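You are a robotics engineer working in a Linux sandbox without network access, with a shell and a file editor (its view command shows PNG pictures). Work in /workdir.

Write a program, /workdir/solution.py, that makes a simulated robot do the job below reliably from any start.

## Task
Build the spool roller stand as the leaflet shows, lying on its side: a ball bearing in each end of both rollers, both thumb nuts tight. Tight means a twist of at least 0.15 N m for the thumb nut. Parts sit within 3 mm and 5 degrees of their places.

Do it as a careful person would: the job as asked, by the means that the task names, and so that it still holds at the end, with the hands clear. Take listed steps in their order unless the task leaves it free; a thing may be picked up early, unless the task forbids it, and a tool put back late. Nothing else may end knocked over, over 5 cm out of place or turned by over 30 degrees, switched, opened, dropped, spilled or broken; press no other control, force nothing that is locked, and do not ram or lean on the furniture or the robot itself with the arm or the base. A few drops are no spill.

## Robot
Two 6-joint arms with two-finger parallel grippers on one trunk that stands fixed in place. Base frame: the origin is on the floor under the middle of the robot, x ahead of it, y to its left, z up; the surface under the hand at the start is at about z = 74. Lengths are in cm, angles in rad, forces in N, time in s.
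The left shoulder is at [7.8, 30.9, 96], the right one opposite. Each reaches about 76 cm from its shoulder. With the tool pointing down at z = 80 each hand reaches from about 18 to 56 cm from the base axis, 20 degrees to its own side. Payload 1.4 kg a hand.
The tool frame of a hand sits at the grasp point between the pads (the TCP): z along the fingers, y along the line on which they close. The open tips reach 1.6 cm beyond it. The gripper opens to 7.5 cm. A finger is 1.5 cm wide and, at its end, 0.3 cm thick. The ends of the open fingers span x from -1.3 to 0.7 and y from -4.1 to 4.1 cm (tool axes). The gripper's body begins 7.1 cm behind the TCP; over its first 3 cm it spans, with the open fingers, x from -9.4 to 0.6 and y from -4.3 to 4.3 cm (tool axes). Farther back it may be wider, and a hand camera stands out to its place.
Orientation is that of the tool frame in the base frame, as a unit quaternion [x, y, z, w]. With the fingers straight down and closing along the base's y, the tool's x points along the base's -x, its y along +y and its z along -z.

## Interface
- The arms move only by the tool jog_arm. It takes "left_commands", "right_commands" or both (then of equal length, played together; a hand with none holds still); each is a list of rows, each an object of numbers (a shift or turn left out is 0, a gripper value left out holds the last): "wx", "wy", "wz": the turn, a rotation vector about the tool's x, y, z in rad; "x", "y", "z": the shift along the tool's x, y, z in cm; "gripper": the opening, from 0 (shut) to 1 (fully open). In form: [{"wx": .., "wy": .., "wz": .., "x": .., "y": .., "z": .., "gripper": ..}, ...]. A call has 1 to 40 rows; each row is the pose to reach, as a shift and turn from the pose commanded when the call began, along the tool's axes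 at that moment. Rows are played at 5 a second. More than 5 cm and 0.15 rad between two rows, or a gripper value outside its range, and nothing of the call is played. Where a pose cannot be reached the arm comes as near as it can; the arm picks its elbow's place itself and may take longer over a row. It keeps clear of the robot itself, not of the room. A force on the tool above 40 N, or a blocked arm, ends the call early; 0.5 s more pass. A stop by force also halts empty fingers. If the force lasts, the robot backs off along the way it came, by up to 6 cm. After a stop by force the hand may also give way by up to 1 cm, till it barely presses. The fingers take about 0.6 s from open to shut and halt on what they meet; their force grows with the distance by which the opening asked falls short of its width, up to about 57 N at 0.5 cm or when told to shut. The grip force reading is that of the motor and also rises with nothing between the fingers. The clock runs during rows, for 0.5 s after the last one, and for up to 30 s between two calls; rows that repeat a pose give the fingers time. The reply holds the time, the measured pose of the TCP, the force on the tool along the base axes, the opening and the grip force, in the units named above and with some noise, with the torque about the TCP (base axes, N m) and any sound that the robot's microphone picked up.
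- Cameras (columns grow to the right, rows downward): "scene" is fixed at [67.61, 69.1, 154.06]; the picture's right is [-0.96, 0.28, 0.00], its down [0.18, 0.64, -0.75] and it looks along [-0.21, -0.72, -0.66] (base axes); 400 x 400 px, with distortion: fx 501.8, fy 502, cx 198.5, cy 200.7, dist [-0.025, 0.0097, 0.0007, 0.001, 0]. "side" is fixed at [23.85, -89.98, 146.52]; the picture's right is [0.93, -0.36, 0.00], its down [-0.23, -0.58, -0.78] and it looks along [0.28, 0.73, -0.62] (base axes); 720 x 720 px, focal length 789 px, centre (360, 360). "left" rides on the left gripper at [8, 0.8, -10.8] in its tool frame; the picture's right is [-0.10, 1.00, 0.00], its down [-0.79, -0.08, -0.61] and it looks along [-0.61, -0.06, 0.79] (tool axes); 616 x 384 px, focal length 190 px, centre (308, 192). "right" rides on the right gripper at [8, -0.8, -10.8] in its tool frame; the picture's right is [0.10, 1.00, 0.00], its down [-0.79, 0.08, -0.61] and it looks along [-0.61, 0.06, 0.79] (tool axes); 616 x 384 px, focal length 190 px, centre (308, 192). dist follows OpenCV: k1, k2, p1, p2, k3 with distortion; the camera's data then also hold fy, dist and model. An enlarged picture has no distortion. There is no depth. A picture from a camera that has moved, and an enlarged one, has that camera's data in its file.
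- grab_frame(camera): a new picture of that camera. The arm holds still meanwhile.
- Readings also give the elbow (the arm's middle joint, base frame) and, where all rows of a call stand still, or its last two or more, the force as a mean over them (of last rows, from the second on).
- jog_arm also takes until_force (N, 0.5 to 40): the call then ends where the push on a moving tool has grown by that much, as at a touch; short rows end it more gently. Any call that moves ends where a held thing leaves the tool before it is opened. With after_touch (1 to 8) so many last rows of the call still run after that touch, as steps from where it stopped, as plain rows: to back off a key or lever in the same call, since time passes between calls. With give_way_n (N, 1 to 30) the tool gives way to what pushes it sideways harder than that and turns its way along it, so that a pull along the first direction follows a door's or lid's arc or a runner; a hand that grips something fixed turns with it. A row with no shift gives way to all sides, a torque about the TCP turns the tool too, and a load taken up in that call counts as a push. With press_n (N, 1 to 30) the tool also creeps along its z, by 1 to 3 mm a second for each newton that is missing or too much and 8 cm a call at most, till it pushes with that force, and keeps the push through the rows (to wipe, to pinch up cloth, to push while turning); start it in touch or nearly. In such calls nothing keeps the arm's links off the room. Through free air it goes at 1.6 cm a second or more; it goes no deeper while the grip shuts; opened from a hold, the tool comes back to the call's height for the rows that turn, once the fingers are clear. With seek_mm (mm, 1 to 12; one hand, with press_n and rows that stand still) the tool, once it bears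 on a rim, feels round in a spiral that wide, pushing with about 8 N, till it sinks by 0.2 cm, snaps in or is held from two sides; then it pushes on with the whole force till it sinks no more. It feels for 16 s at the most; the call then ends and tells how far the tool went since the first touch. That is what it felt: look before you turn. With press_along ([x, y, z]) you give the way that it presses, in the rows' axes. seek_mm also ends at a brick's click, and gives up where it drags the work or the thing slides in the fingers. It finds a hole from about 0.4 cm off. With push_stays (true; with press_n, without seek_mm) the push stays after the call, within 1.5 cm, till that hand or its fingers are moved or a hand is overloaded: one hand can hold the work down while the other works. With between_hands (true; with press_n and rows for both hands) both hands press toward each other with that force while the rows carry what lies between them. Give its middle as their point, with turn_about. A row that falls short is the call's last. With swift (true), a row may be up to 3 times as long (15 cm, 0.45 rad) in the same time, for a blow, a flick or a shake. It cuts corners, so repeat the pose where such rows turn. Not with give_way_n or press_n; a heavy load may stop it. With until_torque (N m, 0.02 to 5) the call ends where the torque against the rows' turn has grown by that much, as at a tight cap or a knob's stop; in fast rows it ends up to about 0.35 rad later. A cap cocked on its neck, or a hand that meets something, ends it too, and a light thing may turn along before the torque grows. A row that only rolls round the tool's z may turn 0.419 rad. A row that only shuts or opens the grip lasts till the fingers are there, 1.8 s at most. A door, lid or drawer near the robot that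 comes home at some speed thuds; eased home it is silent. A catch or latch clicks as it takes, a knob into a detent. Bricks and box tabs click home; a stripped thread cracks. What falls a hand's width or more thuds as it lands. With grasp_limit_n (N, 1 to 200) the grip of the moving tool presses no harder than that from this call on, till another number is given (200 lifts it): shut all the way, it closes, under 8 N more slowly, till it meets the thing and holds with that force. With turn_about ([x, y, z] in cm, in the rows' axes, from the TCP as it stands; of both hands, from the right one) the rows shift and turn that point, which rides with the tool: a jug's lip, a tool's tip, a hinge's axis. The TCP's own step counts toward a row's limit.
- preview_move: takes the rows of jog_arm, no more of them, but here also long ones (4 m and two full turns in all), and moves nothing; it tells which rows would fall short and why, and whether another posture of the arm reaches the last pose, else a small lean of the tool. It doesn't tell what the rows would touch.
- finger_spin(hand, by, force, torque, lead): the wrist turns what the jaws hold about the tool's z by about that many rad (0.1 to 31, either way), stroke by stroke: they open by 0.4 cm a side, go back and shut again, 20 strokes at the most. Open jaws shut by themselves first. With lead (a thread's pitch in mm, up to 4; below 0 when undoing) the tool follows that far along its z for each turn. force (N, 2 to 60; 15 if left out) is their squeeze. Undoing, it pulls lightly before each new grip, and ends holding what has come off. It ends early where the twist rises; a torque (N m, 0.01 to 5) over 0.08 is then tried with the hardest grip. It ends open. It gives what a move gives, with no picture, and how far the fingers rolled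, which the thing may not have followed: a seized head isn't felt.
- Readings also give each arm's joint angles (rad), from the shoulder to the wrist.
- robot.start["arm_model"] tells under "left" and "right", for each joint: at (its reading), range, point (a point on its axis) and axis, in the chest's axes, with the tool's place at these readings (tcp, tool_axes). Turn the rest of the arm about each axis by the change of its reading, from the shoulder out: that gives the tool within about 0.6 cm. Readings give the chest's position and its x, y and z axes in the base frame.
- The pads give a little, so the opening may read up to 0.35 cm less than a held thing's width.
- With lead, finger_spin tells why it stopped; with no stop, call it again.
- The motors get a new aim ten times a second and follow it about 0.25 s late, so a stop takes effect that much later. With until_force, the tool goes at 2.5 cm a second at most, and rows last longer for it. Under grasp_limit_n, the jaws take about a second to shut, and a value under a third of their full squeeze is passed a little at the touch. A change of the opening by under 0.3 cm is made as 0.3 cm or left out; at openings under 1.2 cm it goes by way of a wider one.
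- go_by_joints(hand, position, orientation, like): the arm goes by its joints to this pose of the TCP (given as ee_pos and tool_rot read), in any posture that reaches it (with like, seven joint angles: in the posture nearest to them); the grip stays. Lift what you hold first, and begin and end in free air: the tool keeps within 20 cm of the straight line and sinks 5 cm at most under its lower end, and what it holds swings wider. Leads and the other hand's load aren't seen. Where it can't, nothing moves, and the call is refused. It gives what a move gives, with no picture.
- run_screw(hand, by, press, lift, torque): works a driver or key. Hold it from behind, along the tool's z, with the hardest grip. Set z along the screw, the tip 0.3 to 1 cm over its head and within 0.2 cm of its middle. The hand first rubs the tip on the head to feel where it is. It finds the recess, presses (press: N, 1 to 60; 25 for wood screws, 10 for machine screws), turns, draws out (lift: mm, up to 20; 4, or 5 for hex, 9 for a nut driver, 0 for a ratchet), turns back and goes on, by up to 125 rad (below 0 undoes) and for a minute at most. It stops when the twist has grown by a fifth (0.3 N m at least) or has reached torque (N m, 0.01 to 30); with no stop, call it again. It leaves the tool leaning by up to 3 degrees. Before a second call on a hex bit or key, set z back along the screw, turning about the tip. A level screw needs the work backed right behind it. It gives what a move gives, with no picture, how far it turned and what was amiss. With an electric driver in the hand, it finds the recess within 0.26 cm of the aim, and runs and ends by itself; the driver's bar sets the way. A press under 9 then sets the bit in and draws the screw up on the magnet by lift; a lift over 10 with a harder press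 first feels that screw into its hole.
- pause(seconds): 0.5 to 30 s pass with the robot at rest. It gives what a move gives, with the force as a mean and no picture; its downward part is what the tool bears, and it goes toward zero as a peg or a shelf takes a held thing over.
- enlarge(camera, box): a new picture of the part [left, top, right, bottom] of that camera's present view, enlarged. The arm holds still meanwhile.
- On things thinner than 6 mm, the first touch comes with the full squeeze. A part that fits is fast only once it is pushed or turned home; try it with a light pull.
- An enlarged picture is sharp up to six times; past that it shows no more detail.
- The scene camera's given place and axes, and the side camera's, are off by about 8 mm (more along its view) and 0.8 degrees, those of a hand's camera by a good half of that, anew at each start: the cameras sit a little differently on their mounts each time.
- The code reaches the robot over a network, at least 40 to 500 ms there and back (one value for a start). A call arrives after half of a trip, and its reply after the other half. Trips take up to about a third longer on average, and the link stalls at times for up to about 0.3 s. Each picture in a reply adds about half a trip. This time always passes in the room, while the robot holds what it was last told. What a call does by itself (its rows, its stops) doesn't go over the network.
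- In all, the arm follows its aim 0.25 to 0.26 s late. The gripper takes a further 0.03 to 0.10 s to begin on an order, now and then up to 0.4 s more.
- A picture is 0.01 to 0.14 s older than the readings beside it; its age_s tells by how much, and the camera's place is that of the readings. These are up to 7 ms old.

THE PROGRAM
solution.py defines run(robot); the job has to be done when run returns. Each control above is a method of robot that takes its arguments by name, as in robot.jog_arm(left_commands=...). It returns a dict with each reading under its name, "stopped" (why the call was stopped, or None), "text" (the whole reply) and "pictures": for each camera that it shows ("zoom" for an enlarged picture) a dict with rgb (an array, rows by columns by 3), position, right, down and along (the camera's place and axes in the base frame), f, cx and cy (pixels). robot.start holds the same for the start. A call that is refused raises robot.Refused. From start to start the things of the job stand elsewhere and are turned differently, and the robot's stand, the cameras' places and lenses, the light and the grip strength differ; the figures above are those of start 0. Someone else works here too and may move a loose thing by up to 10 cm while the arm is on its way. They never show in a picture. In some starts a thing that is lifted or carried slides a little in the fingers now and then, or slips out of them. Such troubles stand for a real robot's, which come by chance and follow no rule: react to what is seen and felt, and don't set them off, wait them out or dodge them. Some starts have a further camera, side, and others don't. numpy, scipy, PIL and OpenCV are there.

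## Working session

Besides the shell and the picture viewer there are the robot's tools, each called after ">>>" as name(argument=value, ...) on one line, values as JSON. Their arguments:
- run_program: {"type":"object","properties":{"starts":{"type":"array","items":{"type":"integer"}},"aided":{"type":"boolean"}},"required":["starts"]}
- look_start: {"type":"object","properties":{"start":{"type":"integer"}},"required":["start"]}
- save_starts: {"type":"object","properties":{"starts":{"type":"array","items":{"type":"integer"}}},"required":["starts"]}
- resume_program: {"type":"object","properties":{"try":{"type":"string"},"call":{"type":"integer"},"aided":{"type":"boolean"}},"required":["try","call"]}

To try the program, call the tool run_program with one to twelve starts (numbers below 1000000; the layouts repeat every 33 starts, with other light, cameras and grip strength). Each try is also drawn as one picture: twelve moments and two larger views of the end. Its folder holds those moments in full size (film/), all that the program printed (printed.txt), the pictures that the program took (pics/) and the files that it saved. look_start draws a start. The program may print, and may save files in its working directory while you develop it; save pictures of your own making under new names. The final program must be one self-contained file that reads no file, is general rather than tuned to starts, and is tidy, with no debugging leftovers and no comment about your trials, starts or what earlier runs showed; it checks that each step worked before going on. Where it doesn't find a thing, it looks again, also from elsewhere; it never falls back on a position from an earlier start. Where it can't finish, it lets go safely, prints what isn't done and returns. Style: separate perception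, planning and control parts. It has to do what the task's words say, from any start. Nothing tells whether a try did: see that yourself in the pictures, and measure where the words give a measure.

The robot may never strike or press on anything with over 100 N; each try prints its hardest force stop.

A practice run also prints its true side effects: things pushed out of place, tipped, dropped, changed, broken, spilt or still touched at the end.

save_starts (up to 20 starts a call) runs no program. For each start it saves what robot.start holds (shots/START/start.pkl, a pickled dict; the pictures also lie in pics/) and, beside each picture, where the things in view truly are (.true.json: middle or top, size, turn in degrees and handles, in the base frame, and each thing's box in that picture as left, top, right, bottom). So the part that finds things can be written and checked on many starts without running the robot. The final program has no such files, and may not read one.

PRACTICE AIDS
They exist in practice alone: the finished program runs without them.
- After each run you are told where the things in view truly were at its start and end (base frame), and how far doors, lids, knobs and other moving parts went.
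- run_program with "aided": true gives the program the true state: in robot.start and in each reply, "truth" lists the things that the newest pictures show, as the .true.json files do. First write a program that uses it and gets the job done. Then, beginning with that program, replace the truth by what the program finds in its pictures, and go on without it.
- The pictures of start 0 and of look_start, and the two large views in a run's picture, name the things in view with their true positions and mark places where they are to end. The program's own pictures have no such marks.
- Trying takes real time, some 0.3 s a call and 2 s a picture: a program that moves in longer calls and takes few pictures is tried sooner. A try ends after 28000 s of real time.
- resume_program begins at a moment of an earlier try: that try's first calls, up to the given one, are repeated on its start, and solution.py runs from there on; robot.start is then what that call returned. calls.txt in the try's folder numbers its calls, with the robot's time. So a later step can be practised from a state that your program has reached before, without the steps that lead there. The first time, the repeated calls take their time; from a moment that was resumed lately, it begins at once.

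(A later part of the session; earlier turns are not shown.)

```bash
cd /workdir && cat src/f_plan.py
```

```text
# ======================================================================================
# Planning: ways to hold each part
# ======================================================================================

FULL_OPENING = 7.5
POINTING_DOWN = np.diag([-1.0, 1.0, -1.0])
JOINT_MARGIN = 0.04


class Trouble(Exception):
    """A step did not work out."""


class Missing(Trouble):
    """A part does not show where it should be."""


def tool_rotation(course, tilt=0.0, roll=0.0):
    """Fingers down and the camera behind them, then tilted forward along the course and rolled sideways."""
    return rot_z(course) @ rot([0, -tilt, 0]) @ POINTING_DOWN @ rot([roll, 0, 0])


def course_of(tool):
    return float(np.arctan2(-tool[0, 1], tool[1, 1]))


def tilt_of(tool):
    return float(np.arctan2(-tool[2, 0], -tool[2, 2]))


@dataclass
class Hold:
    """The tool's pose in a part's axes, the part's width between the pads, and the opening to come with."""
    tool: np.ndarray
    width: float
    opening: float
    cost: float


def pinch(point, course, tilt, width, spare, roll=0.0, cost=0.0):
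    """A hold whose fingertips come down to the level of this point, on both sides of it."""
    rotation = tool_rotation(course, tilt, roll)
    contact = np.array([0.05 + 0.5 * tilt, 0, 1.6])
    place = np.asarray(point) + UP * (0.55 - contact[0]) * np.sin(tilt) - rotation @ contact
    return Hold(pose(place, rotation), width, min(width + spare, FULL_OPENING), cost)


def tilted(point, course, width, spare, best, most=45):
    """Holds at all tilts; those near the best one, in degrees, cost least."""
    return [pinch(point, course, tilt * DEG, width, spare, cost=((tilt - best) / 22) ** 2)
            for tilt in range(0, most + 1, 5)]


def side_plate_holds():
    holds = tilted((0, 0, 0.12), 0, Plate.width, 1.8, 10)
    holds = [replace(hold, cost=hold.cost + 1) for hold in holds]
    for along, tilt, roll in itertools.product((0, -5.8, 5.8), (0, 10, 20, 30, 40), (0, -6, 6, -11, 11, -15, 15)):
        cost = ((tilt - 10) / 22) ** 2 + abs(along) / 2 + abs(roll) / 2
        holds.append(pinch((along, 0, -0.25), 0, tilt * DEG, Plate.width, 1.8, roll * DEG, cost))
    return holds


HOLDS = {
    SIDE_PLATE: side_plate_holds(),
    BRACE: tilted((0, 0, 6.4), np.pi / 2, Brace.width, 1.8, 15),
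    ROLLER: tilted((0, 0, 6.5), 0, 2 * Roller.flange_radius, 1.8, 15),
    BEARING: tilted((0, 0, 0.12), 0, 2 * Bearing.radius, 1.6, 10, 40),
    NUT: tilted((0, 0, 0.25), 0, 2 * Nut.radius, 1.6, 0, 40),
}


def stand_holds(stand):
    """The stand is held by an axle, or by the side plate once a nut keeps that on."""
    if stand.has(NUT):
        return tilted((0, 0, SidePlate.seat - 0.25), 0, Plate.width, 1.8, 10, 30)
    height = 9.45 if stand.has(SIDE_PLATE) else 8.7 if stand.has(BRACE) else 7.0
    return [hold for course in np.arange(0, 360, 15) * DEG
            for hold in tilted((Plate.pitch, 0, height), course, 2 * AxlePlate.radius, 2.6, 10)]


def nut_tool(place, course, tilt):
    """The tool's pose for turning the nut whose underside is at this place."""
    return pinch(place + 0.5 * UP, course, tilt, 0, 0).tool


def steadying_holds(end):
    """Holds on one end of the side plate that lean away from the other end, in the stand's axes."""
    return tilted((end * 6.3, 0, 8.3), np.pi * (end > 0), Plate.width, 1.8, 50, 65)[6:]


@dataclass
class Sweep:
    """How a hand turns a nut: the tool's tilt, and the courses at which a stroke begins and ends."""
    hand: str
    tilt: float
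    first: float
    last: float

    @property
    def span(self):
        return self.first - self.last


def equivalents(shape, where):
    """All poses in which the part would look the same."""
    step = shape.symmetry or 15 * DEG
    return np.array([where @ pose(rotation=rot_z(turn)) for turn in np.arange(0, 2 * np.pi - 1e-6, step)])


# ======================================================================================
# Planning: reach, clearance and paths
# ======================================================================================

class Planner:
    """Chooses holds, places and paths from what is believed."""
    TRAVEL_LEVEL = BENCH + 12.5       # no part on the bench reaches up to here
    RUN_IN = 0.9
    BACK_OFF = np.array([0.011, 0, 0, 0, 0.03, 0.04])

    def __init__(self, belief, bench):
        self.belief, self.bench = belief, bench

    def obstacles(self, without=()):
        """Points on the known parts, and points on whatever else covers the bench."""
        parts = [apply(t.pose, t.shape.skin()) for t in self.belief.things if t not in without]
        return np.vstack(parts + [np.zeros((0, 3))]), self.bench.clutter()

    @staticmethod
    def clearance(tool, opening, obstacles):
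        """The gaps that the fingers leave, and that the rest of the hand leaves."""
        parts, clutter = (apply(inv(tool), p[np.linalg.norm(p - tool[:3, 3], axis=1) < 34]) for p in obstacles)
        fingers = gripper_solids(opening)[:-1]
        near = parts[np.linalg.norm(parts, axis=1) < 14]
        finger_gap = min(solid.distance(near).min(initial=9.0) for solid in fingers)
        if min(apply(tool, solid.skin)[:, 2].min() for solid in fingers) < BENCH:
            finger_gap = 0.0
        everything = np.vstack([parts, clutter])
        hand_gap = min(min(solid.distance(everything).min(initial=9.0), apply(tool, solid.skin)[:, 2].min() - BENCH)
                       for solid in (GRIPPER_BODY, HAND_CAMERA, WRIST))
        return finger_gap, hand_gap

    def reach_costs(self, hand, tools, rises):
        """What each of these tool poses costs in posture, when the tool has to be that much higher too."""
        costs = 0.0
        for rise in rises:
            joints, room = self.belief.joints_for(hand, pose(UP * rise) @ tools)
            elbow = 8 * np.clip(0.9 - joints[..., 2], 0, None) + 2 * np.clip(joints[..., 2] - 2.5, 0, None)
            awkward = 4 * np.clip(0.2 - room, 0, None) + 0.15 * joints[..., 5] ** 2 + elbow
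            costs = np.maximum(costs, np.where(room > JOINT_MARGIN, awkward, np.inf))
        return costs

    def best_of(self, tools, costs, opening, obstacles):
        """The cheapest of these tool poses once clearance is counted in, as its cost and index."""
        best = np.inf, 0
        for index in np.argsort(costs):
            if costs[index] >= best[0]:
                break
            finger_gap, hand_gap = self.clearance(tools[index], opening, obstacles)
            if finger_gap > 0.05 and hand_gap > 0.3:
                best = min(best, (costs[index] + 2 * max(0.8 - finger_gap, 0) + max(2 - hand_gap, 0), index))
        return best

    def best_pose(self, hand, shape, where, tool, opening, rises, obstacles):
        """The best of the poses that look like where, for a part that is held so; gives its cost too."""
        choices = equivalents(shape, where)
        tools = choices @ tool
        cost, index = self.best_of(tools, self.reach_costs(hand, tools, rises), opening, obstacles)
        return cost, choices[index]

    def transfer(self, thing, goal, rises, holds=None, hands=HANDS):
        """The best hand and hold to take the thing to the goal; the hold is given in the thing's present axes."""
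        obstacles = self.obstacles([thing])
        holds = HOLDS[thing.shape] if holds is None else holds
        grips = np.array([hold.tool for hold in holds])[:, None]
        starts = equivalents(thing.shape, thing.pose)
        picks, places = starts @ grips, equivalents(thing.shape, goal) @ grips
        best = np.inf, None, None
        for hand in hands:
            pick_costs, place_costs = self.reach_costs(hand, picks, (0, 3.5)), self.reach_costs(hand, places, rises)
            bounds = pick_costs.min(1) + place_costs.min(1) + [hold.cost for hold in holds]
            for k in np.argsort(bounds):
                if bounds[k] >= best[0]:
                    break
                hold = holds[k]
                pick_cost, index = self.best_of(picks[k], pick_costs[k], hold.opening, obstacles)
                place_cost, _ = self.best_of(places[k], place_costs[k], hold.width + 0.7, obstacles)
                if pick_cost + place_cost + hold.cost < best[0]:
                    best = pick_cost + place_cost + hold.cost, hand, replace(hold, tool=inv(thing.pose) @ picks[k, index])
        return best

    def rooms(self, shape, spots, without=None):
        """How much bare bench a part would have around it in each of these poses."""
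        bare = self.bench.bare & (self.bench.inland > 1.5)
        if without:
            bare |= self.bench.beneath(without.shape, without.pose, 1.0)
        for thing in self.belief.things:
            if thing is not without:
                bare &= ~self.bench.beneath(thing.shape, thing.pose, 1.5 if thing.shape.height > 5 else 0.5)
        outline = np.einsum("sij,nj->sni", spots[:, :3, :3], shape.skin()[::4]) + spots[:, None, :3, 3]
        return self.bench.distances(bare)[self.bench.index(outline)].min(1)

    def spot_costs(self, spots):
        """How ill these poses suit the stand: far from a hand, askew between the hands, or short of room."""
        room = self.rooms(PLATE, spots, self.belief.stand)
        axles = spots[:, None, :2, 3] + spots[:, None, :2, 0] * [[-Plate.pitch], [Plate.pitch]]
        far = np.max([np.linalg.norm(axles - chain.shoulder[:2], axis=-1).max(1) for chain in self.belief.chains.values()], 0)
        askew = np.arcsin(np.clip(np.abs(spots[:, 0, 0]), 0, 1))
        costs = (np.clip(far - 47, 0, None) / 8) ** 2 + (askew / (28 * DEG)) ** 3 + (np.clip(5 - room, 0, None) / 3) ** 2
        return np.where(room > 0.9, costs, np.inf)

    def work_spots(self):
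        """Better poses for the stand than its present one, the best first."""
        stand = self.belief.stand
        grid = itertools.product(np.arange(33, 56), np.arange(-18, 19), np.arange(60, 121, 7.5) * DEG)
        spots = np.array([pose((x, y, BENCH), rot_z(turn)) for x, y, turn in grid])
        costs = self.spot_costs(spots)
        present = self.spot_costs(stand.pose[None])[0] if stand else np.inf
        return self.spread_out(spots, np.where(costs + 0.8 < present, costs, np.inf))

    def free_spots(self, shape, near):
        """Poses in which a part has room on the bench, the nearest first."""
        grid = itertools.product(np.arange(28, 56), np.arange(-46, 47), np.arange(4) * np.pi / 4)
        spots = np.array([pose((x, y, BENCH), rot_z(turn)) for x, y, turn in grid])
        room = self.rooms(shape, spots)
        costs = np.linalg.norm(spots[:, :2, 3] - near[:2], axis=1) + 6 * np.clip(6 - room, 0, None)
        return self.spread_out(spots, np.where(room > 1.5, costs, np.inf))

    @staticmethod
    def spread_out(spots, costs, count=8):
        chosen = []
        for index in np.argsort(costs):
            if np.isinf(costs[index]) or len(chosen) == count:
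                break
            if all(norm(spots[index, :3, 3] - other[:3, 3]) > 2.5 for other in chosen):
                chosen.append(spots[index])
        return chosen

    def nearer_hand(self, point):
        return min(HANDS, key=lambda hand: norm(point[:2] - self.belief.chains[hand].shoulder[:2]))

    def vantage(self, hand, point, swerve=0.0):
        """A pose from which the hand's camera sees this point clear of the fingers."""
        course = self.belief.chains[hand].bearing(point) + swerve
        for tilt in np.arange(0, 36, 5) * DEG:
            rotation = tool_rotation(course, tilt)
            camera = rotation @ Belief.CAMERA_AT
            ahead = (BENCH + 18 + camera[2] - point[2]) * np.tan(tilt + 20 * DEG)
            place = np.r_[point[:2] - camera[:2] - ahead * radial(course)[:2], BENCH + 18]
            tool = pose(np.maximum(place, [26, -np.inf, 0]), rotation)
            if self.belief.joints_for(hand, tool)[1] > JOINT_MARGIN:
                break
        return tool

    @staticmethod
    def gap_between(tools, openings):
        """The room that two hands leave between them."""
        solids = [[s.moved(tool) for s in gripper_solids(opening) + [HAND_CAMERA, WRIST]]
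                  for tool, opening in zip(tools, openings)]
        skins = [np.vstack([solid.skin for solid in hand]) for hand in solids]
        return min(solid.distance(skin).min() for hand, skin in zip(solids, skins[::-1]) for solid in hand)

    def sweep(self, hand, place, tilts, most, partner=None):
        """The best stroke, of at most that angle, for a nut at this place; partner is the other tool's pose."""
        obstacles = self.obstacles()
        step = 10 * DEG
        courses = self.belief.chains[hand].bearing(place) + step * np.arange(-11, 12)
        best = np.inf, None
        for tilt in tilts:
            tools = np.array([nut_tool(place, course, tilt) for course in courses])
            costs = self.reach_costs(hand, tools, (-0.7, 2.5))
            for k in np.flatnonzero(np.isfinite(costs)):
                gap = self.clearance(tools[k], 2 * Nut.radius + 1.2, obstacles)[1]
                if partner is not None:
                    gap = min(gap, self.gap_between((tools[k], partner), (4.0, Plate.width)) - 1.2)
                costs[k] += max(2 - gap, 0) if gap > 0.3 else np.inf
            for count in range(2, round(most / step) + 1):
                means = np.convolve(costs, np.ones(count + 1) / (count + 1), "valid")
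                cost = means.min() + most / (count * step) - 1 + tilt ** 2
                if cost < best[0]:
                    best = cost, Sweep(hand, tilt, courses[means.argmin() + count], courses[means.argmin()])
        return best

    def teamwork(self, stand, end):
        """How one hand steadies the stand while the other tightens the nut at this end: cost, hold and sweep."""
        place = apply(stand, (end * Plate.pitch, 0, Nut.seat))
        holds = steadying_holds(-end)
        tools = stand @ np.array([hold.tool for hold in holds])
        hand = "left" if place[1] > stand[1, 3] else "right"
        costs = self.reach_costs(OTHER[hand], tools, (0, 3)) + [hold.cost for hold in holds]
        cost, index = self.best_of(tools, costs, holds[0].opening, self.obstacles())
        if np.isinf(cost):
            return cost, None, None
        extra, sweep = self.sweep(hand, place, np.arange(0, 41, 10) * DEG, 60 * DEG, tools[index])
        return cost + extra, holds[index], sweep

    def arc(self, hand, start, centre, angle, step, sink=0.0):
        """Joints that turn the tool clockwise about the vertical through a point while it sinks; and its last pose."""
        shares = np.linspace(0, 1, int(abs(angle) / step) + 2)[1:]
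        tools = np.array([pose(centre - UP * sink * s, rot_z(-angle * s)) @ pose(-centre) @ start for s in shares])
        return self.eased(hand, tools), tools[-1]

    def eased(self, hand, targets):
        """Joints for these poses, each tilted outward and drawn inward as far as it takes to reach it."""
        chain = self.belief.chains[hand]
        joints, room = self.belief.joints_for(hand, targets)
        for tilt in np.arange(2, 60, 2) * DEG:
            short = np.flatnonzero(room < JOINT_MARGIN / 2)
            if not len(short):
                return joints
            outward = radial(chain.bearing(targets[short, :3, 3]))
            turns = Rotation.from_rotvec(np.cross(outward, UP) * tilt).as_matrix()
            places = targets[short, :3, 3] - outward * max(tilt - 20 * DEG, 0) * 20
            joints[short], room[short] = self.belief.joints_for(hand, poses(places, turns @ targets[short, :3, :3]))
        raise Trouble(f"the {hand} hand cannot reach {targets[-1, :3, 3].round(1)}")

    def line(self, hand, target, step, start=None):
        """Joints along a straight line, in steps of about that many cm."""
        start = self.belief.tool(hand) if start is None else start
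        change = difference(start, target)
        count = int(np.ceil(max(norm(change[:3]) / step, norm(change[3:]) / min(0.08 * step, 0.11), 1e-3)))
        return self.eased(hand, np.array([stepped(start, change * k / count) for k in range(1, count + 1)]))

    def lifted(self, hand, tool):
        """The same pose, raised till the hand and its load pass over everything."""
        points = [FINGERS[1][0].skin, HAND_CAMERA.skin]
        load = self.belief.loads[hand]
        if load:
            points.append(apply(load.pose, load.shape.skin()))
        return shifted(tool, UP * max(0.0, self.TRAVEL_LEVEL - apply(tool, np.vstack(points))[:, 2].min()))

    def route(self, hand, target):
        """Joints along a path that rises, swings across and comes straight down on the target."""
        start = self.belief.tool(hand)
        rise = self.line(hand, self.lifted(hand, start), 1.8)
        gate = shifted(target, UP * self.RUN_IN)
        above = self.lifted(hand, gate)
        descent = np.vstack([self.eased(hand, above[None]), self.line(hand, gate, 1.8, above)])
        shares = np.linspace(0, 1, 200)[:, None]
        joints = rise[-1] + (descent[0] - rise[-1]) * shares
        tools = self.belief.tool(hand, joints)
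        spans = np.array([difference(a, b) for a, b in itertools.pairwise(tools)])
        length = np.maximum(np.linalg.norm(spans[:, :3], axis=1) / 3.2, np.linalg.norm(spans[:, 3:], axis=1) / 0.11)
        count = int(np.ceil(1.25 * length.sum())) + 1
        phases = np.linspace(0, 1, count + 1)[1:]
        picked = np.searchsorted(np.cumsum(length), (phases - 0.25 * np.sin(2 * np.pi * phases) / (2 * np.pi)) * length.sum())
        swing = self.eased(hand, np.array([self.lifted(hand, tool) for tool in tools[np.minimum(picked, 199)]]))
        return np.vstack([rise, swing, descent, self.run_in(hand, self.eased(hand, target[None])[0], self.BACK_OFF)])

    def run_in(self, hand, goal, back_off):
        """The last stretch to a goal, on which each joint moves the same way every time and so takes up its play."""
        gate = self.eased(hand, shifted(self.belief.tool(hand, goal), UP * self.RUN_IN)[None])[0]
        drops, sides = np.array([[1, 1, 1, 0.8, 0.55, 0.3, 0.1, 0], [1, 1, 1, 0.6, 0.25, 0, 0, 0]])[..., None]
        return goal + (gate - goal) * drops - back_off * sides

    def correction(self, hand, target, point):
        """A hop that brings a point on the tool to where the target has it, sparing the sticky wrist if it can."""
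        joints = self.belief.joints[hand]
        change = self.eased(hand, target[None])[0] - joints
        if np.abs(change[4:]).max() > 0.009:
            return self.run_in(hand, joints + change, self.BACK_OFF)
        tool, motion = self.belief.chains[hand].motion(joints)
        effect = np.diag([1, 1, 1, 3, 3, 3]) @ carried(tool[:3, :3] @ point, np.eye(3)) @ motion
        change[:4] += np.linalg.lstsq(effect[:, :4], effect[:, 4:] @ change[4:], rcond=None)[0]
        change[4:] = 0
        return self.run_in(hand, joints + change, self.BACK_OFF * [1, 0, 0, 0, 0, 0])
```

```bash
cd /workdir && cat src/g_arm.py src/h_cell.py src/i_scout.py
```

```text
# ======================================================================================
# Control: one arm and its gripper
# ======================================================================================

class Arm:
    """Plays paths of joint angles, leading each joint by what its friction held it back at the last arrival."""
    ROW_KEYS = ("x", "y", "z", "wx", "wy", "wz")
    ROWS_PER_CALL = 40

    def __init__(self, robot, hand, belief):
        self.robot, self.hand, self.belief = robot, hand, belief
        self.chain = belief.chains[hand]
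        self.command = tool_reading(robot.start, hand)
        self.lead = self.lag = np.array([0.001, 0.003, 0.006, -0.011, 0.006, 0.01])
        self.reply = robot.start
        self.squeezing = False

    @property
    def joints(self):
        return self.belief.joints[self.hand]

    @property
    def width(self):
        return self.belief.openings[self.hand]

    @property
    def twist(self):
        """The torque on the tool about the vertical."""
        return float(self.reply[self.hand + "_moment"][2])

    def take_reply(self, reply):
        self.reply = reply
        self.belief.arm_moved(self.hand, self.chain.inverse(tool_reading(reply, self.hand), self.joints)[0])
        self.belief.openings[self.hand] = float(reply[self.hand + "_width"])

    def check_load(self):
        load = self.belief.loads[self.hand]
        if load and self.width < max(load.width - 0.5, load.width / 2):
            self.belief.loads[self.hand] = None
            self.belief.lose(load.shape, self.belief.tool(self.hand) @ load.pose)
            raise Trouble(f"the {load.shape.name} has left the fingers")

    def send(self, commands, opening=None, **options):
        """Plays commanded poses; tells whether all of them were played."""
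        commands = self.in_small_steps(commands)
        self.squeezing = self.squeezing if opening is None else opening == 0
        for first in range(0, len(commands), self.ROWS_PER_CALL):
            chunk = commands[first:first + self.ROWS_PER_CALL]
            rows = [dict(zip(self.ROW_KEYS, map(float, difference(self.command, c)))) for c in chunk]
            if opening is not None:
                rows = [dict(row, gripper=float(np.clip(opening / FULL_OPENING, 0, 1))) for row in rows]
            self.take_reply(self.robot.jog_arm(**{self.hand + "_commands": rows}, **options))
            cut_short = self.reply["stopped"] or "out of reach" in self.reply["text"]
            self.command = tool_reading(self.reply, self.hand) if cut_short else chunk[-1]
            self.check_load()
            if cut_short:
                return False
        return True

    def in_small_steps(self, commands):
        result = []
        for before, after in itertools.pairwise([self.command, *commands]):
            change = difference(before, after)
            count = int(max(norm(change[:3]) / 4.6, norm(change[3:]) / 0.14)) + 1
            result += [blend(before, after, k / count) for k in range(1, count + 1)]
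        return result

    def follow(self, path, lead, opening=None, settle=1, **options):
        aims = np.clip(np.vstack([path] + [path[-1:]] * settle) + lead, self.chain.low + 0.002, self.chain.high - 0.002)
        return self.send(list(self.chain.forward(aims)), opening, **options)

    def arrive(self, path, opening=None, gain=1.0):
        """Follows a path that ends in free air, and learns how far the joints stay behind."""
        if not self.follow(path, self.lead, opening):
            return False
        self.lag = self.lead + path[-1] - self.joints
        if np.abs(self.lag).max() > 0.05:
            self.command, self.lag = self.chain.forward(self.joints + self.lead), self.lead
            return False
        self.lead = self.lead + (self.lag - self.lead) * [gain, gain, gain, gain, 1, 1]
        return True

    def grip(self, opening, rows=4):
        """Moves the fingers alone."""
        return self.send([self.command] * rows, opening)


# ======================================================================================
# Control: both hands together
# ======================================================================================

class Cell:
    """Both hands with their eyes, and the small moves that every step is made of."""

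    def __init__(self, robot):
        self.belief = Belief(robot.start)
        self.bench = BenchMap()
        self.planner = Planner(self.belief, self.bench)
        self.arms = {hand: Arm(robot, hand, self.belief) for hand in HANDS}
        self.eyes = {hand: Eye(robot, hand, self.belief) for hand in HANDS}

    def tool(self, hand):
        return self.belief.tool(hand)

    def travel(self, hand, target, opening=None):
        for _ in range(3):
            if self.arms[hand].arrive(self.planner.route(hand, target), opening):
                return
        raise Trouble(f"the {hand} arm did not get to its place")

    def nudge(self, hand, target, point=FINGERTIPS, gain=1.0):
        if not self.arms[hand].arrive(self.planner.correction(hand, target, point), gain=gain):
            raise Trouble(f"the {hand} arm was held up")

    def slide(self, hand, target, step=1.0, start=None):
        arm = self.arms[hand]
        return arm.follow(self.planner.line(hand, target, step, start), arm.lag)

    def rise(self, hand, height, step=0.5):
        self.slide(hand, shifted(self.tool(hand), UP * height), step)

    def shut(self, hand, width, name):
        """Closes the fingers on something that wide."""
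        arm = self.arms[hand]
        arm.grip(width + 0.2, 2)
        arm.grip(0, 4)
        if not -0.45 < arm.width - width < 0.25:
            raise Trouble(f"the fingers missed the {name}")

    def let_go(self, hand):
        arm = self.arms[hand]
        width = arm.width
        self.belief.loads[hand] = None
        arm.grip(width + 0.5, 3)
        arm.grip(width + 1.2, 2)
        self.belief.arm_pushed(hand)

    def withdraw(self, hand):
        """Frees the fingers of anything but a load, and raises the hand above the parts."""
        if self.arms[hand].squeezing and not self.belief.loads[hand]:
            self.let_go(hand)
        self.slide(hand, self.planner.lifted(hand, self.tool(hand)), 1.0)

    def park(self, hand):
        side = SIDES[hand]
        place = pose((25, side * 46, 97), tool_rotation(side * 30 * DEG, 10 * DEG))
        if norm(self.tool(hand)[:3, 3] - place[:3, 3]) > 4:
            self.travel(hand, place)

    def look_from(self, hand, view):
        """A wide picture from this pose of the tool."""
        self.park(OTHER[hand])
        view = self.planner.lifted(hand, view)
        if norm(difference(self.tool(hand), view)) > 1.5:
            self.travel(hand, view)
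        return self.eyes[hand].snap()

    def finds(self, hand, thing, pictures=None):
        """Looks at a thing, and once more if it does not show at first."""
        if self.eyes[hand].locate(thing, pictures):
            return True
        self.belief.arm_pushed(hand)
        self.belief.loosen(thing, 0.5, 0.08)
        return self.eyes[hand].locate(thing)

    def locate(self, hand, thing, shift, turn, pictures=None):
        """Looks at a thing that may have moved by about so much; a loose part that has gone is forgotten."""
        self.belief.loosen(thing, shift, turn)
        if not self.finds(hand, thing, pictures):
            self.forget(thing)
            raise Missing(f"the {thing.shape.name} is not where it was")

    def forget(self, thing):
        if thing is not self.belief.stand:
            self.belief.remove(thing)
            self.belief.lose(thing.shape, thing.pose)

    def review(self, hand, picture, near):
        """Forgets the loose parts around a place that are no longer there; tells whether all still are."""
        around = [thing for thing in self.belief.things if thing is not self.belief.stand
                  and norm(thing.place[:2] - near[:2]) < 20 and self.eyes[hand].share_in_view(thing) > 0.8]
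        gone = [thing for thing in around if not self.finds(hand, thing, [picture])]
        for thing in gone:
            self.forget(thing)
        return not gone

    def come_down(self, hand, target, opening=None):
        """Travels to a pose over the bench, after a look whether anything around there has been moved."""
        self.travel(hand, self.planner.lifted(hand, target), opening)
        if not self.review(hand, self.eyes[hand].snap(), target[:3, 3]):
            raise Missing("a part is not where it was")
        self.travel(hand, target)

    def reach_for(self, hand, thing, hold, rise):
        """Brings the open fingers down around a thing, looking at it on the way."""
        self.come_down(hand, shifted(thing.pose @ hold.tool, UP * rise), hold.opening)
        self.locate(hand, thing, 0.2, 0.02)
        self.nudge(hand, shifted(thing.pose @ hold.tool, UP * (rise - 0.9)))
        self.rise(hand, (thing.pose @ hold.tool)[2, 3] - self.tool(hand)[2, 3])
        self.locate(hand, thing, 0.05, 0.01)


# ======================================================================================
# The job: finding the parts
# ======================================================================================

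def kind_of(shape):
    return PLATE if isinstance(shape, Plate) else shape


class Scout:
    """Looks over the bench for parts."""
    VIEWS = (((40, 16, 93), 45, 0), ((46, 40, 93), 55, 5), ((47, 24, 93), -20, 10),      # place, course and tilt
             ((40, 8, 93), -70, 0), ((29, 16, 93), 0, 0))                                # of the left hand

    def __init__(self, cell):
        self.cell, self.belief, self.planner = cell, cell.belief, cell.planner
        self.votes = collections.Counter()         # how much oftener each thing has been seen than missed
        self.surveyed = False

    def views(self, hand):
        side = SIDES[hand]
        return [pose((x, side * y, z), tool_rotation(side * course * DEG, tilt * DEG))
                for (x, y, z), course, tilt in self.VIEWS]

    def calibrate(self, hand):
        self.cell.park(OTHER[hand])
        for view in self.views(hand):
            self.cell.travel(hand, view)
            if self.cell.eyes[hand].calibrate():
                return
        raise Trouble(f"the {hand} camera does not show the fingers clearly")

    def survey(self):
        """Finds the parts and the bare bench; seeing the parts from many sides also tells the arms' errors."""
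        shots = []
        for hand, eye in self.cell.eyes.items():
            self.calibrate(hand)
            for view in self.views(hand):
                picture = self.cell.look_from(hand, view)
                shots.append((eye, picture, self.belief.joints[hand]))
                self.recount(eye, picture)
                for kind in (PLATE, BRACE, ROLLER, NUT, BEARING):
                    self.votes.update(self.discover(eye, picture, kind, kind.rests[0], 0.6 if kind is PLATE else 0.02))
        self.sort_out()
        self.cell.bench.draw([eye.aim(picture, self.belief.tool(eye.hand, joints)) for eye, picture, joints in shots])
        self.surveyed = True

    def recount(self, eye, picture):
        for thing in sorted(self.belief.things, key=lambda thing: thing.shape.depth_error):
            if norm(thing.place - picture.pose[:3, 3]) < 55 and eye.share_in_view(thing) > 0.8:
                self.votes[thing] += 1 if eye.locate(thing, [picture]) or eye.locate(thing) else -1
                if not self.votes[thing]:
                    self.belief.remove(thing)

    def taken(self, kind, where, but=None):
        """Whether a known part of this kind is at this place."""
        return any(kind_of(shape) is kind and norm(other[:2, 3] - where[:2, 3]) < min(2 * LOOKS[kind].spread, 5.0)
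                   for thing in self.belief.things if thing is not but for shape, other in thing.shape.pieces(thing.pose))

    def discover(self, eye, picture, kind, rest, rise):
        """Takes those sightings into the belief, one by one, that a close-up bears out."""
        for where in sightings(eye.aim(picture), colour_masks(picture), kind, rest):
            if self.taken(kind, where):
                continue
            thing = self.belief.add(kind, where, 1.0, 0.15 if LOOKS[kind].long else 2.0, rise)
            if eye.share_in_view(thing) > 0.8 and eye.examine(thing, [picture]).good(0.55, 10):
                fit = eye.examine(thing, [eye.snap(apply(where, kind.skin()), 2.0)])
                if fit.good(0.7) and not self.taken(kind, fit.pose, thing) and self.belief.correct(eye.hand, thing, fit):
                    yield thing
                    continue
            self.belief.remove(thing)

    def sort_out(self):
        """Tells the plates apart by their height, and keeps the parts that have been seen most often."""
        for plate in self.belief.all(PLATE):
            plate.shape = AXLE_PLATE if plate.place[2] < BENCH + PLATE.rests[0] else SIDE_PLATE
        for shape, count in NEEDED.items():
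            for thing in sorted(self.belief.all(shape), key=lambda thing: -self.votes[thing])[count:]:
                self.belief.remove(thing)
        for plate in self.belief.all(AXLE_PLATE) + self.belief.all(SIDE_PLATE):
            self.settle(plate)

    def settle(self, thing):
        """Puts a thing whose height was open on what it usually rests on, if it is about that high."""
        rest = min(thing.shape.rests, key=lambda rest: abs(BENCH + rest - thing.place[2]))
        if len(thing.shape.rests) == 1 or thing.place[2] < BENCH or abs(BENCH + rest - thing.place[2]) < 0.45:
            self.belief.rest_at(thing, rest)
        if thing.shape is AXLE_PLATE:
            thing.shape = Stand()

    def around(self, point):
        """Wide pictures of a place from three sides, each with the eye that took it."""
        hand = self.planner.nearer_hand(point)
        for swerve in (0, 50, -50):
            yield self.cell.eyes[hand], self.cell.look_from(hand, self.planner.vantage(hand, point, swerve * DEG))

    def tour(self, point):
        """Wide pictures of a place, and then of all the bench."""
        yield from self.around(point)
        first = self.planner.nearer_hand(point)
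        for hand in (first, OTHER[first]):
            for view in self.views(hand):
                yield self.cell.eyes[hand], self.cell.look_from(hand, view)

    def restock(self):
        for shape in NEEDED:
            if self.belief.lacking(shape) > 0:
                self.search(shape)

    def search(self, shape):
        near = np.r_[self.belief.last_seen[shape][:2], BENCH]
        for eye, picture in self.tour(near):
            self.cell.review(eye.hand, picture, near)
            for thing in self.discover(eye, picture, kind_of(shape), np.mean(shape.rests), 0.6):
                if thing.shape is PLATE:
                    low = thing.place[2] < BENCH + PLATE.rests[0]
                    thing.shape = AXLE_PLATE if low and not self.belief.stand else SIDE_PLATE
                self.settle(thing)
                if self.belief.lacking(shape) <= 0:
                    return
        raise Trouble(f"a {shape.name} is nowhere to be seen")

    def find_stand(self):
        """Makes sure where the stand is, and looks for it if it has gone."""
        stand = self.belief.stand
        for eye, picture in self.tour(stand.place + 6 * UP):
            before = stand.pose
            self.belief.loosen(stand, 0.3, 0.03)
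            if eye.share_in_view(stand) > 0.25 and eye.locate(stand):
                return
            for where in stand_sightings(eye.aim(picture), stand.shape):
                if not self.taken(PLATE, where, stand) and self.is_stand(eye, where, heading(before)):
                    return
            self.belief.put(stand, before, 1.0, 0.1)
        raise Trouble("the stand is nowhere to be seen")

    def is_stand(self, eye, where, last_heading):
        """Tries the stand both ways round at a sighting; in doubt it has been turned the shorter way."""
        stand = self.belief.stand
        picture = eye.snap(apply(where, stand.shape.skin()), 2.5)
        trials = []
        for guess in equivalents(stand.shape, where):
            self.belief.put(stand, guess, 1.0, 0.15)
            fit = eye.examine(stand, [picture])
            if fit.good(0.7):
                trials.append((fit.matched.mean() + 0.01 * np.cos(heading(guess) - last_heading), fit.pose))
        if trials:
            self.belief.put(stand, max(trials, key=lambda trial: trial[0])[1], 0.4, 0.03, 0.3)
            self.belief.rest_at(stand, 0.0)
        return bool(trials) and eye.locate(stand, [picture])
```

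```bash
cd /workdir && cat src/j_fitter.py src/k_nuts.py src/l_job.py
```

```text
# ======================================================================================
# The job: taking a part and fitting it
# ======================================================================================

GRIP_DOUBT = doubt_of(0.3, 0.04, 0.3, 0.01, 0.1, 0.01)


@dataclass
class Seat:
    """Where a part belongs on the stand, and how far above that it first touches and is let go."""
    shape: Shape
    pose: np.ndarray
    entry: float
    release: float

    @property
    def span(self):
        """How far from the part's middle its fit is decided."""
        return {SIDE_PLATE: Plate.pitch, BRACE: Brace.tab_width / 2}.get(self.shape, 0.0)

    @property
    def tolerance(self):
        return 0.07 if self.span else 0.11

    @property
    def slack(self):
        """How far above its height of release the part may stay."""
        return 0.7 if self.shape is BEARING else 0.4

    @property
    def rises(self):
        return 0, self.entry - self.release + 2.5

    def goal(self, stand):
        return stand.pose @ shifted(self.pose, UP * self.release)


def seated(shape, end, height, release, touch=AxlePlate.height):
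    return Seat(shape, pose((end * Plate.pitch, 0, height)), touch - height, release)


ENDS = (-1, 1)
SEATS = [*(seated(BEARING, end, 0.9, 0.8) for end in ENDS),
         seated(BRACE, 0, 0.1, -0.1, touch=Plate.thickness),
         *(seated(ROLLER, end, 1.0, -0.1) for end in ENDS),
         *(seated(BEARING, end, 7.7, 0.75) for end in ENDS),
         seated(SIDE_PLATE, 0, SidePlate.seat, -0.1)]


def gripped(in_hand, hold):
    """Flat pads centre a part between them and take its roll away."""
    contact = apply(hold.tool, FINGERTIPS)
    axis = in_hand[:3, 2]
    rotation = turn_between(axis, axis * [1, 0, 1]) @ in_hand[:3, :3]
    return pose(apply(in_hand, contact) * [1, 0, 1] - rotation @ contact, rotation)


class Fitter:
    """Takes parts and puts them on the stand."""

    def __init__(self, cell, scout):
        self.cell, self.belief, self.planner, self.scout = cell, cell.belief, cell.planner, scout
        self.settled = None           # the pose in which the stand was set out
        self.seat = SEATS[0]          # the seat that is being filled

    def pick(self, hand, thing, hold):
        cell = self.cell
        cell.park(OTHER[hand])
        cell.reach_for(hand, thing, hold, max(thing.shape.height + 3.2 - hold.tool[2, 3], 2.5))
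        in_hand = gripped(inv(cell.tool(hand)) @ thing.pose, hold)
        cell.shut(hand, hold.width, thing.shape.name)
        self.belief.loads[hand] = Load(thing.shape, in_hand, cell.arms[hand].width)
        self.belief.remove(thing)
        if thing.place[2] < BENCH + 0.3:
            cell.bench.bare |= cell.bench.beneath(thing.shape, thing.pose, 1.0)
        cell.rise(hand, 3.0)
        self.belief.arm_pushed(hand)
        self.locate_load(hand)

    def locate_load(self, hand, picture=None):
        eye = self.cell.eyes[hand]
        if not (eye.locate_load(GRIP_DOUBT, picture) or eye.locate_load(9 * GRIP_DOUBT)):
            raise Missing(f"the {self.belief.loads[hand].shape.name} does not show in the fingers")

    def best_goal(self, hand, goals, rises):
        """The first of these poses, or one that looks like it, in which the hand can put its load down."""
        load, obstacles = self.belief.loads[hand], self.planner.obstacles()
        for goal in goals:
            cost, best = self.planner.best_pose(hand, load.shape, goal, inv(load.pose), load.width + 1.0, rises, obstacles)
            if np.isfinite(cost):
                return best
        raise Trouble(f"the {load.shape.name} cannot be put down as it is held")

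    def set_down(self, hand, spots):
        """Stands the load on the bench, in the first of these poses that the hand reaches."""
        cell, load = self.cell, self.belief.loads[hand]
        goal = self.best_goal(hand, spots, (0.5, 2))
        cell.park(OTHER[hand])
        cell.come_down(hand, shifted(goal, 2 * UP) @ inv(load.pose))
        with contextlib.suppress(Missing):
            self.locate_load(hand)
        cell.nudge(hand, shifted(goal, UP) @ inv(load.pose))
        cell.rise(hand, BENCH - 0.25 - (cell.tool(hand) @ load.pose)[2, 3], 0.2)
        where = upright(cell.tool(hand) @ load.pose)
        cell.let_go(hand)
        thing = self.belief.add(load.shape, shifted(where, UP * (BENCH - where[2, 3])), 0.3, 0.05)
        cell.withdraw(hand)
        cell.locate(hand, thing, 0, 0)

    def put_aside(self, hand):
        load = self.belief.loads[hand]
        if load:
            self.set_down(hand, self.planner.free_spots(load.shape, self.cell.tool(hand)[:3, 3]))

    def settle_stand(self):
        """Brings the stand to where both hands can work on it, unless it is there."""
        stand, hand = self.belief.stand, self.belief.holder_of(Stand)
        if hand:
            self.set_down(hand, self.planner.work_spots())
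        elif self.settled is None or norm(difference(self.settled, stand.pose) * [1, 1, 0, 0, 0, 10]) > 3:
            spots, free = self.planner.work_spots(), [hand for hand in HANDS if not self.belief.loads[hand]]
            for spot in spots:
                _, hand, hold = self.planner.transfer(stand, spot, (0, 2), stand_holds(stand.shape), free)
                if hand:
                    self.pick(hand, stand, hold)
                    self.set_down(hand, [spot] + spots)
                    break
        self.settled = self.belief.stand.pose

    def fetch(self, seat):
        """Takes up the handiest part for this seat; tells which hand has it."""
        plans = [self.planner.transfer(thing, seat.goal(self.belief.stand), seat.rises) + (thing,)
                 for thing in self.belief.all(seat.shape)]
        _, hand, hold, thing = min(plans, key=lambda plan: plan[0])
        if hand is None:
            raise Trouble(f"no hand can bring a {seat.shape.name} to the stand")
        self.pick(hand, thing, hold)
        return hand

    def fit(self, seat):
        stand, self.seat = self.belief.stand, seat
        if stand.shape.has(seat.shape, seat.pose):
            return
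        hand = self.belief.holder_of(type(seat.shape)) or self.fetch(seat)
        goal = self.best_goal(hand, [seat.goal(stand)], seat.rises)
        seat = replace(seat, pose=shifted(inv(stand.pose) @ goal, -UP * seat.release))
        self.insert(hand, seat)
        self.belief.lose(seat.shape, goal)
        self.cell.let_go(hand)
        self.cell.rise(hand, 1.5)
        if self.height_in_seat(hand, seat.shape, seat.pose) is None:
            raise Missing(f"the {seat.shape.name} does not show in its seat")

    def height_in_seat(self, hand, shape, seat):
        """How far above this pose on the stand the part shows, if it does; the belief follows the answer."""
        eye, stand = self.cell.eyes[hand], self.belief.stand
        stand.shape = stand.shape.plus(shape, seat)
        self.belief.loosen(stand, 0.15, 0.02)
        pictures = [eye.close_up(stand), eye.snap(apply(stand.pose @ seat, shape.skin()))]
        step = eye.part_on_stand(shape, seat, pictures[1]) if self.cell.finds(hand, stand, pictures) else None
        if step is not None and abs(step[2]) < 0.3:
            return step[2]
        stand.shape = stand.shape.without(shape, seat)
        return None

    def inspect(self):
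        """Looks from several sides whether a part that was lost near its seat is in it."""
        seat = self.seat
        place = (self.belief.stand.pose @ seat.pose)[:3, 3]
        if self.belief.lacking(seat.shape) > 0 and norm(self.belief.last_seen[seat.shape][:2] - place[:2]) < 6:
            for eye, _ in self.scout.around(place + UP * seat.shape.height / 2):
                if self.height_in_seat(eye.hand, seat.shape, seat.pose) is not None:
                    return

    def measure(self, hand, seat, shift=0.0):
        """Looks at the part in the fingers, and at the stand, which may have been pushed by about so much."""
        eye, load, stand = self.cell.eyes[hand], self.belief.loads[hand], self.belief.stand
        near = np.vstack([apply(self.cell.tool(hand) @ load.pose, load.shape.skin()),
                          apply(stand.pose @ seat.pose, UP * (seat.entry - 1.5))])
        self.belief.loosen(stand, shift, shift / 10)
        pictures = [eye.close_up(stand), eye.snap(near, 0.8)]
        self.locate_load(hand, pictures[1])
        self.cell.locate(hand, stand, 0, 0, pictures)

    def offset(self, hand, seat):
        return difference(self.belief.stand.pose @ seat.pose, self.cell.tool(hand) @ self.belief.loads[hand].pose)

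    def above(self, hand, seat, rise):
        return self.belief.stand.pose @ shifted(seat.pose, UP * rise) @ inv(self.belief.loads[hand].pose)

    def miss(self, hand, seat):
        """How far the part's worst point is beside its way down."""
        offset = self.offset(hand, seat)
        return np.hypot(offset[0], abs(offset[1]) + abs(offset[5]) * seat.span)

    def approach(self, hand, seat):
        """Brings the part over its seat, by way of a place from which the side plate does not hide the stand."""
        self.belief.loosen(self.belief.stand, 0.2, 0.02)
        if seat.shape is SIDE_PLATE:
            target = self.above(hand, seat, seat.entry + 2.0)
            ahead, aside = unit(target[:3, :2].T * [1, 1, 0]) * [[-1], [1]]
            views = np.array([shifted(target, ahead * a + aside * b) for a in (0, 2, 4) for b in (-8, -6.5, 6.5, 8)])
            costs = 0.1 * self.planner.reach_costs(hand, views, (0,)) + 0.01 * np.linalg.norm(views - target, axis=(1, 2))
            costs -= [self.cell.eyes[hand].share_in_view(self.belief.stand, view) for view in views]
            self.cell.travel(hand, views[costs.argmin()])
            self.measure(hand, seat)
        self.cell.travel(hand, self.above(hand, seat, seat.entry + 1.5))
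        self.measure(hand, seat)

    def line_up(self, hand, seat):
        for count in range(1, 6):
            point = self.belief.loads[hand].pose[:3, 3]
            self.cell.nudge(hand, self.above(hand, seat, seat.entry + 0.4), point, 1 / count)
            self.measure(hand, seat)
            if self.miss(hand, seat) < seat.tolerance:
                return

    def lower(self, hand, seat, start, first, last, step):
        """Moves the part along the vertical through a pose of the tool, from one height over its seat to another."""
        level = (inv(self.belief.stand.pose @ seat.pose) @ start @ self.belief.loads[hand].pose)[2, 3]
        self.cell.slide(hand, shifted(start, UP * (last - level)), step, shifted(start, UP * (first - level)))

    def level_reached(self, hand, seat):
        """How high over its seat the part is; a push bends the arm in ways that only a look shows."""
        self.belief.arm_pushed(hand)
        with contextlib.suppress(Missing):
            self.measure(hand, seat, 0.1)
        return self.offset(hand, seat)[2]

    def insert(self, hand, seat):
        self.approach(hand, seat)
        for _ in range(3):
            self.line_up(hand, seat)
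            start, level = self.cell.tool(hand), self.offset(hand, seat)[2]
            inside = max(seat.entry - 0.75, seat.release)
            self.lower(hand, seat, start, level, inside, 0.14)
            level = inside
            if self.offset(hand, seat)[2] < inside + 0.12 or self.level_reached(hand, seat) < inside + 0.4:
                if inside - seat.release > 2:
                    self.lower(hand, seat, start, level, seat.release + 1.2, 0.5)
                    level = seat.release + 1.2
                if level > seat.release:
                    self.lower(hand, seat, start, level, seat.release, 0.14)
                    level = seat.release
                if self.level_reached(hand, seat) < seat.release + seat.slack:
                    return
            self.lower(hand, seat, start, level, seat.entry + 1.3, 0.4)
            self.measure(hand, seat, 0.2)
        raise Trouble(f"the {seat.shape.name} does not go in")


# ======================================================================================
# The job: the thumb nuts
# ======================================================================================

class Spinner:
    """Starts the thumb nuts, runs them down and tightens them, stroke by stroke."""
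    OPENING = 2 * Nut.radius + 1.1
    TILTS, LONGEST = np.arange(0, 41, 10) * DEG, 160 * DEG
    NEARLY_HOME = 0.085           # from this height over its seat on, a nut could take the stand along
    PRESS = 0.6                   # aiming so far below the nut makes its thread take and keeps the stand from spinning
    TIGHT = 0.16                  # the twist that both hands have to feel, in N m

    def __init__(self, cell, fitter):
        self.cell, self.belief, self.planner, self.fitter = cell, cell.belief, cell.planner, fitter
        self.counted = dict.fromkeys(ENDS, Nut.start)      # each nut's height by its turns
        self.seen = dict.fromkeys(ENDS, Nut.start)         # and by its looks

    def axle(self, end, height):
        return apply(self.belief.stand.pose, (end * Plate.pitch, 0, height))

    def height(self, end):
        return max(self.counted[end], self.seen[end] - 0.12, Nut.seat)

    def nut_pose(self, end):
        return pose((end * Plate.pitch, 0, max(self.seen[end], Nut.seat)))

    def threaded(self, end):
        return self.height(end) < Nut.start - 0.15

    def fetch(self, seat, end):
        """Takes up the nut, with the hand and the tilt, that leave the longest first stroke."""
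        plans = []
        for hand, tilt in itertools.product(HANDS, self.TILTS):
            stroke_cost, _ = self.planner.sweep(hand, self.axle(end, Nut.start), [tilt], self.LONGEST)
            holds = [hold for hold in HOLDS[NUT] if abs(tilt_of(hold.tool) - tilt) < DEG]
            for nut in self.belief.all(NUT) if np.isfinite(stroke_cost) else []:
                cost, _, hold = self.planner.transfer(nut, seat.goal(self.belief.stand), seat.rises, holds, [hand])
                plans.append((cost + stroke_cost, hand, nut, hold))
        cost, hand, nut, hold = min(plans, key=lambda plan: plan[0], default=(np.inf, None, None, None))
        if np.isinf(cost):
            raise Trouble("no hand can bring a thumb nut to the stand")
        self.fitter.pick(hand, nut, hold)
        return hand

    def start(self, end):
        """Puts a nut on the axle and gives it its first stroke."""
        seat = seated(NUT, end, Nut.seat, Nut.start - Nut.seat)
        self.fitter.seat = replace(seat, pose=shifted(seat.pose, UP * seat.release))
        self.counted[end] = self.seen[end] = Nut.start
        hand = self.belief.holder_of(Nut) or self.fetch(seat, end)
        load, stand = self.belief.loads[hand], self.belief.stand
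        _, sweep = self.planner.sweep(hand, self.axle(end, Nut.start), [tilt_of(inv(load.pose))], self.LONGEST)
        if sweep is None:
            raise Trouble("the thumb nut cannot be turned as it is held")
        turn = sweep.first - course_of(stand.pose @ inv(load.pose))
        seat = replace(seat, pose=seat.pose @ pose(rotation=rot_z(turn)))
        self.fitter.approach(hand, seat)
        self.fitter.line_up(hand, seat)
        start = shifted(self.cell.tool(hand), UP * (seat.release - self.fitter.offset(hand, seat)[2]))
        self.stroke(hand, end, start, apply(start, load.pose[:3, 3]), sweep.span, self.PRESS, 0.13)
        self.look(hand, end)

    def stroke(self, hand, end, start, centre, angle, press, step):
        """Presses the nut in the fingers, turns it and lets it go; gives the twist at the end of the turn."""
        cell, arm = self.cell, self.cell.arms[hand]
        low, advance = shifted(start, -UP * press), Nut.lead * angle / (2 * np.pi)
        cell.slide(hand, low, 0.2)
        path, last = self.planner.arc(hand, low, centre, angle, step, advance)
        whole = arm.follow(path, arm.lag)
        twist = (arm.twist - float(arm.reply[OTHER[hand] + "_moment"][2])) / 2
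        self.counted[end] -= advance
        self.seen[end] -= advance
        if whole and press > 0.2:
            cell.slide(hand, shifted(last, UP * press), 0.3, last)
        self.belief.loads[hand] = None
        arm.grip(self.OPENING, 3)
        self.belief.stand.shape = self.belief.stand.shape.plus(NUT, self.nut_pose(end))
        cell.rise(hand, 0.9)
        self.belief.arm_pushed(hand)
        return twist

    def look(self, hand, end):
        """Finds the stand after a stroke, and how far the nut has got."""
        eye, stand, seat = self.cell.eyes[hand], self.belief.stand, self.nut_pose(end)
        self.belief.loosen(stand, 0.2, 0.05)
        picture = eye.close_up(stand)
        step = eye.part_on_stand(NUT, seat, picture) if self.cell.finds(hand, stand, [picture]) else None
        if step is not None and abs(step[2]) < 0.4:
            self.seen[end] += 0.3 * (seat[2, 3] + step[2] - self.seen[end])
        elif not self.threaded(end):
            stand.shape = stand.shape.without(NUT, seat)
            self.belief.lose(NUT, stand.pose @ seat)
            raise Missing("the thumb nut does not show on its axle")

    def take_hold(self, end, sweep):
        """Closes the fingers on the nut at the beginning of a stroke; gives the tool's pose and the nut's middle."""
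        cell, hand, stand = self.cell, sweep.hand, self.belief.stand
        above = nut_tool(self.axle(end, self.height(end) + 0.9), sweep.first, sweep.tilt)
        if norm(cell.tool(hand)[:2, 3] - above[:2, 3]) > 3 or abs(tilt_of(cell.tool(hand)) - sweep.tilt) > 6 * DEG:
            cell.travel(hand, shifted(above, UP), self.OPENING)
        else:
            centre = self.axle(end, 0)
            angle = wrap(sweep.first - course_of(cell.tool(hand)) - sweep.span / 2) + sweep.span / 2
            start = nut_tool(self.axle(end, self.height(end) + 0.9), sweep.first - angle, sweep.tilt)
            cell.arms[hand].follow(self.planner.arc(hand, start, centre, -angle, 0.135)[0], cell.arms[hand].lag)
        cell.locate(hand, stand, 0.05, 0.01)
        cell.nudge(hand, nut_tool(self.axle(end, self.height(end)), sweep.first, sweep.tilt), gain=0.6)
        start = cell.tool(hand)
        cell.shut(hand, 2 * Nut.radius, NUT.name)
        across = start[:3, 1]
        centre = self.axle(end, self.height(end) + 0.9)
        return start, centre + across * ((start[:3, 3] - centre) @ across)

    def run_down(self, end):
        """Brings a nut to just above its seat with long strokes of one hand, as long as the stand stays put."""
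        stand = self.belief.stand
        if not stand.shape.has(NUT, self.nut_pose(end)):
            self.start(end)
        place, first = self.axle(end, self.height(end)), heading(stand.pose)
        _, sweep = min((self.planner.sweep(hand, place, self.TILTS, self.LONGEST) for hand in HANDS), key=lambda plan: plan[0])
        if sweep is None:
            raise Trouble("no hand can turn the thumb nut")
        self.cell.park(OTHER[sweep.hand])
        for _ in range(30):
            angle = min(sweep.span, 2 * np.pi * (self.height(end) - Nut.seat - self.NEARLY_HOME) / Nut.lead)
            if angle < 40 * DEG or self.threaded(end) and abs(wrap(heading(stand.pose) - first)) > 12 * DEG:
                return
            self.stroke(sweep.hand, end, *self.take_hold(end, sweep), angle, self.PRESS, 0.13)
            self.look(sweep.hand, end)
        raise Trouble("the thumb nut does not run down")

    def tighten(self, end):
        """One hand steadies the stand while the other turns the nut till the fingers slip on it."""
        cell, stand = self.cell, self.belief.stand
        _, hold, sweep = self.planner.teamwork(stand.pose, end)
        if sweep is None:
            raise Trouble("the hands cannot work on the stand together")
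        hand, helper = sweep.hand, OTHER[sweep.hand]
        cell.park(hand)
        cell.reach_for(helper, stand, hold, 3.5)
        cell.shut(helper, hold.width, SIDE_PLATE.name)
        self.belief.arm_pushed(helper)
        self.belief.loosen(stand, 0.2, 0.02)
        firm = 0
        for _ in range(int(2 * np.pi * (self.height(end) - Nut.seat + 0.2) / Nut.lead / sweep.span)):
            twist = self.stroke(hand, end, *self.take_hold(end, sweep), sweep.span, 0.15, 0.05)
            self.look(hand, end)
            firm = firm + 1 if twist > self.TIGHT and self.height(end) < Nut.seat + self.NEARLY_HOME else 0
            if firm == 2:
                cell.park(hand)
                cell.withdraw(helper)
                return
        raise Trouble("the thumb nut does not get tight")


# ======================================================================================
# The job: the steps of the leaflet
# ======================================================================================

class Job:
    TRIES = 7

    def __init__(self, robot):
        self.cell = Cell(robot)
        self.belief = self.cell.belief
        self.scout = Scout(self.cell)
        self.fitter = Fitter(self.cell, self.scout)
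        self.spinner = Spinner(self.cell, self.fitter)
        self.mishaps = (Trouble, robot.Refused, np.linalg.LinAlgError)

    def steps(self):
        yield "finding the parts", self.scout.survey
        yield "setting out the axle plate", self.set_out
        for seat in SEATS:
            yield f"fitting a {seat.shape.name}", functools.partial(self.fitter.fit, seat)
        for end in ENDS:
            yield "running down a thumb nut", functools.partial(self.spinner.run_down, end)
        for end in ENDS:
            yield "tightening a thumb nut", functools.partial(self.spinner.tighten, end)

    def set_out(self):
        self.scout.restock()
        self.fitter.settle_stand()

    def attempt(self, step):
        """Does a step; after a mishap it takes stock and tries again."""
        for count in range(self.TRIES):
            try:
                if count:
                    self.recover(regrasp=count % 3 == 0)
                return step()
            except self.mishaps:
                if count == self.TRIES - 1:
                    raise

    def recover(self, regrasp):
        for hand in HANDS:
            self.cell.withdraw(hand)
        if not self.scout.surveyed:
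            return
        if self.belief.stand:
            self.fitter.inspect()
            self.scout.find_stand()
        self.set_out()
        for hand, load in self.belief.loads.items():
            if regrasp and load and load.shape is not BRACE:
                self.fitter.put_aside(hand)

    def clear_hands(self):
        """Puts down whatever the hands still hold, and takes them away from the work."""
        for move, hand in itertools.product((self.cell.withdraw, self.fitter.put_aside, self.cell.park), HANDS):
            with contextlib.suppress(*self.mishaps):
                move(hand)

    def build(self):
        steps = list(self.steps())
        for index, (_, step) in enumerate(steps):
            try:
                self.attempt(step)
            except self.mishaps as mishap:
                print(f"Stopped because {mishap}. Not done: {', '.join(name for name, _ in steps[index:])}.")
                break
        self.clear_hands()


def run(robot):
    Job(robot).build()
```

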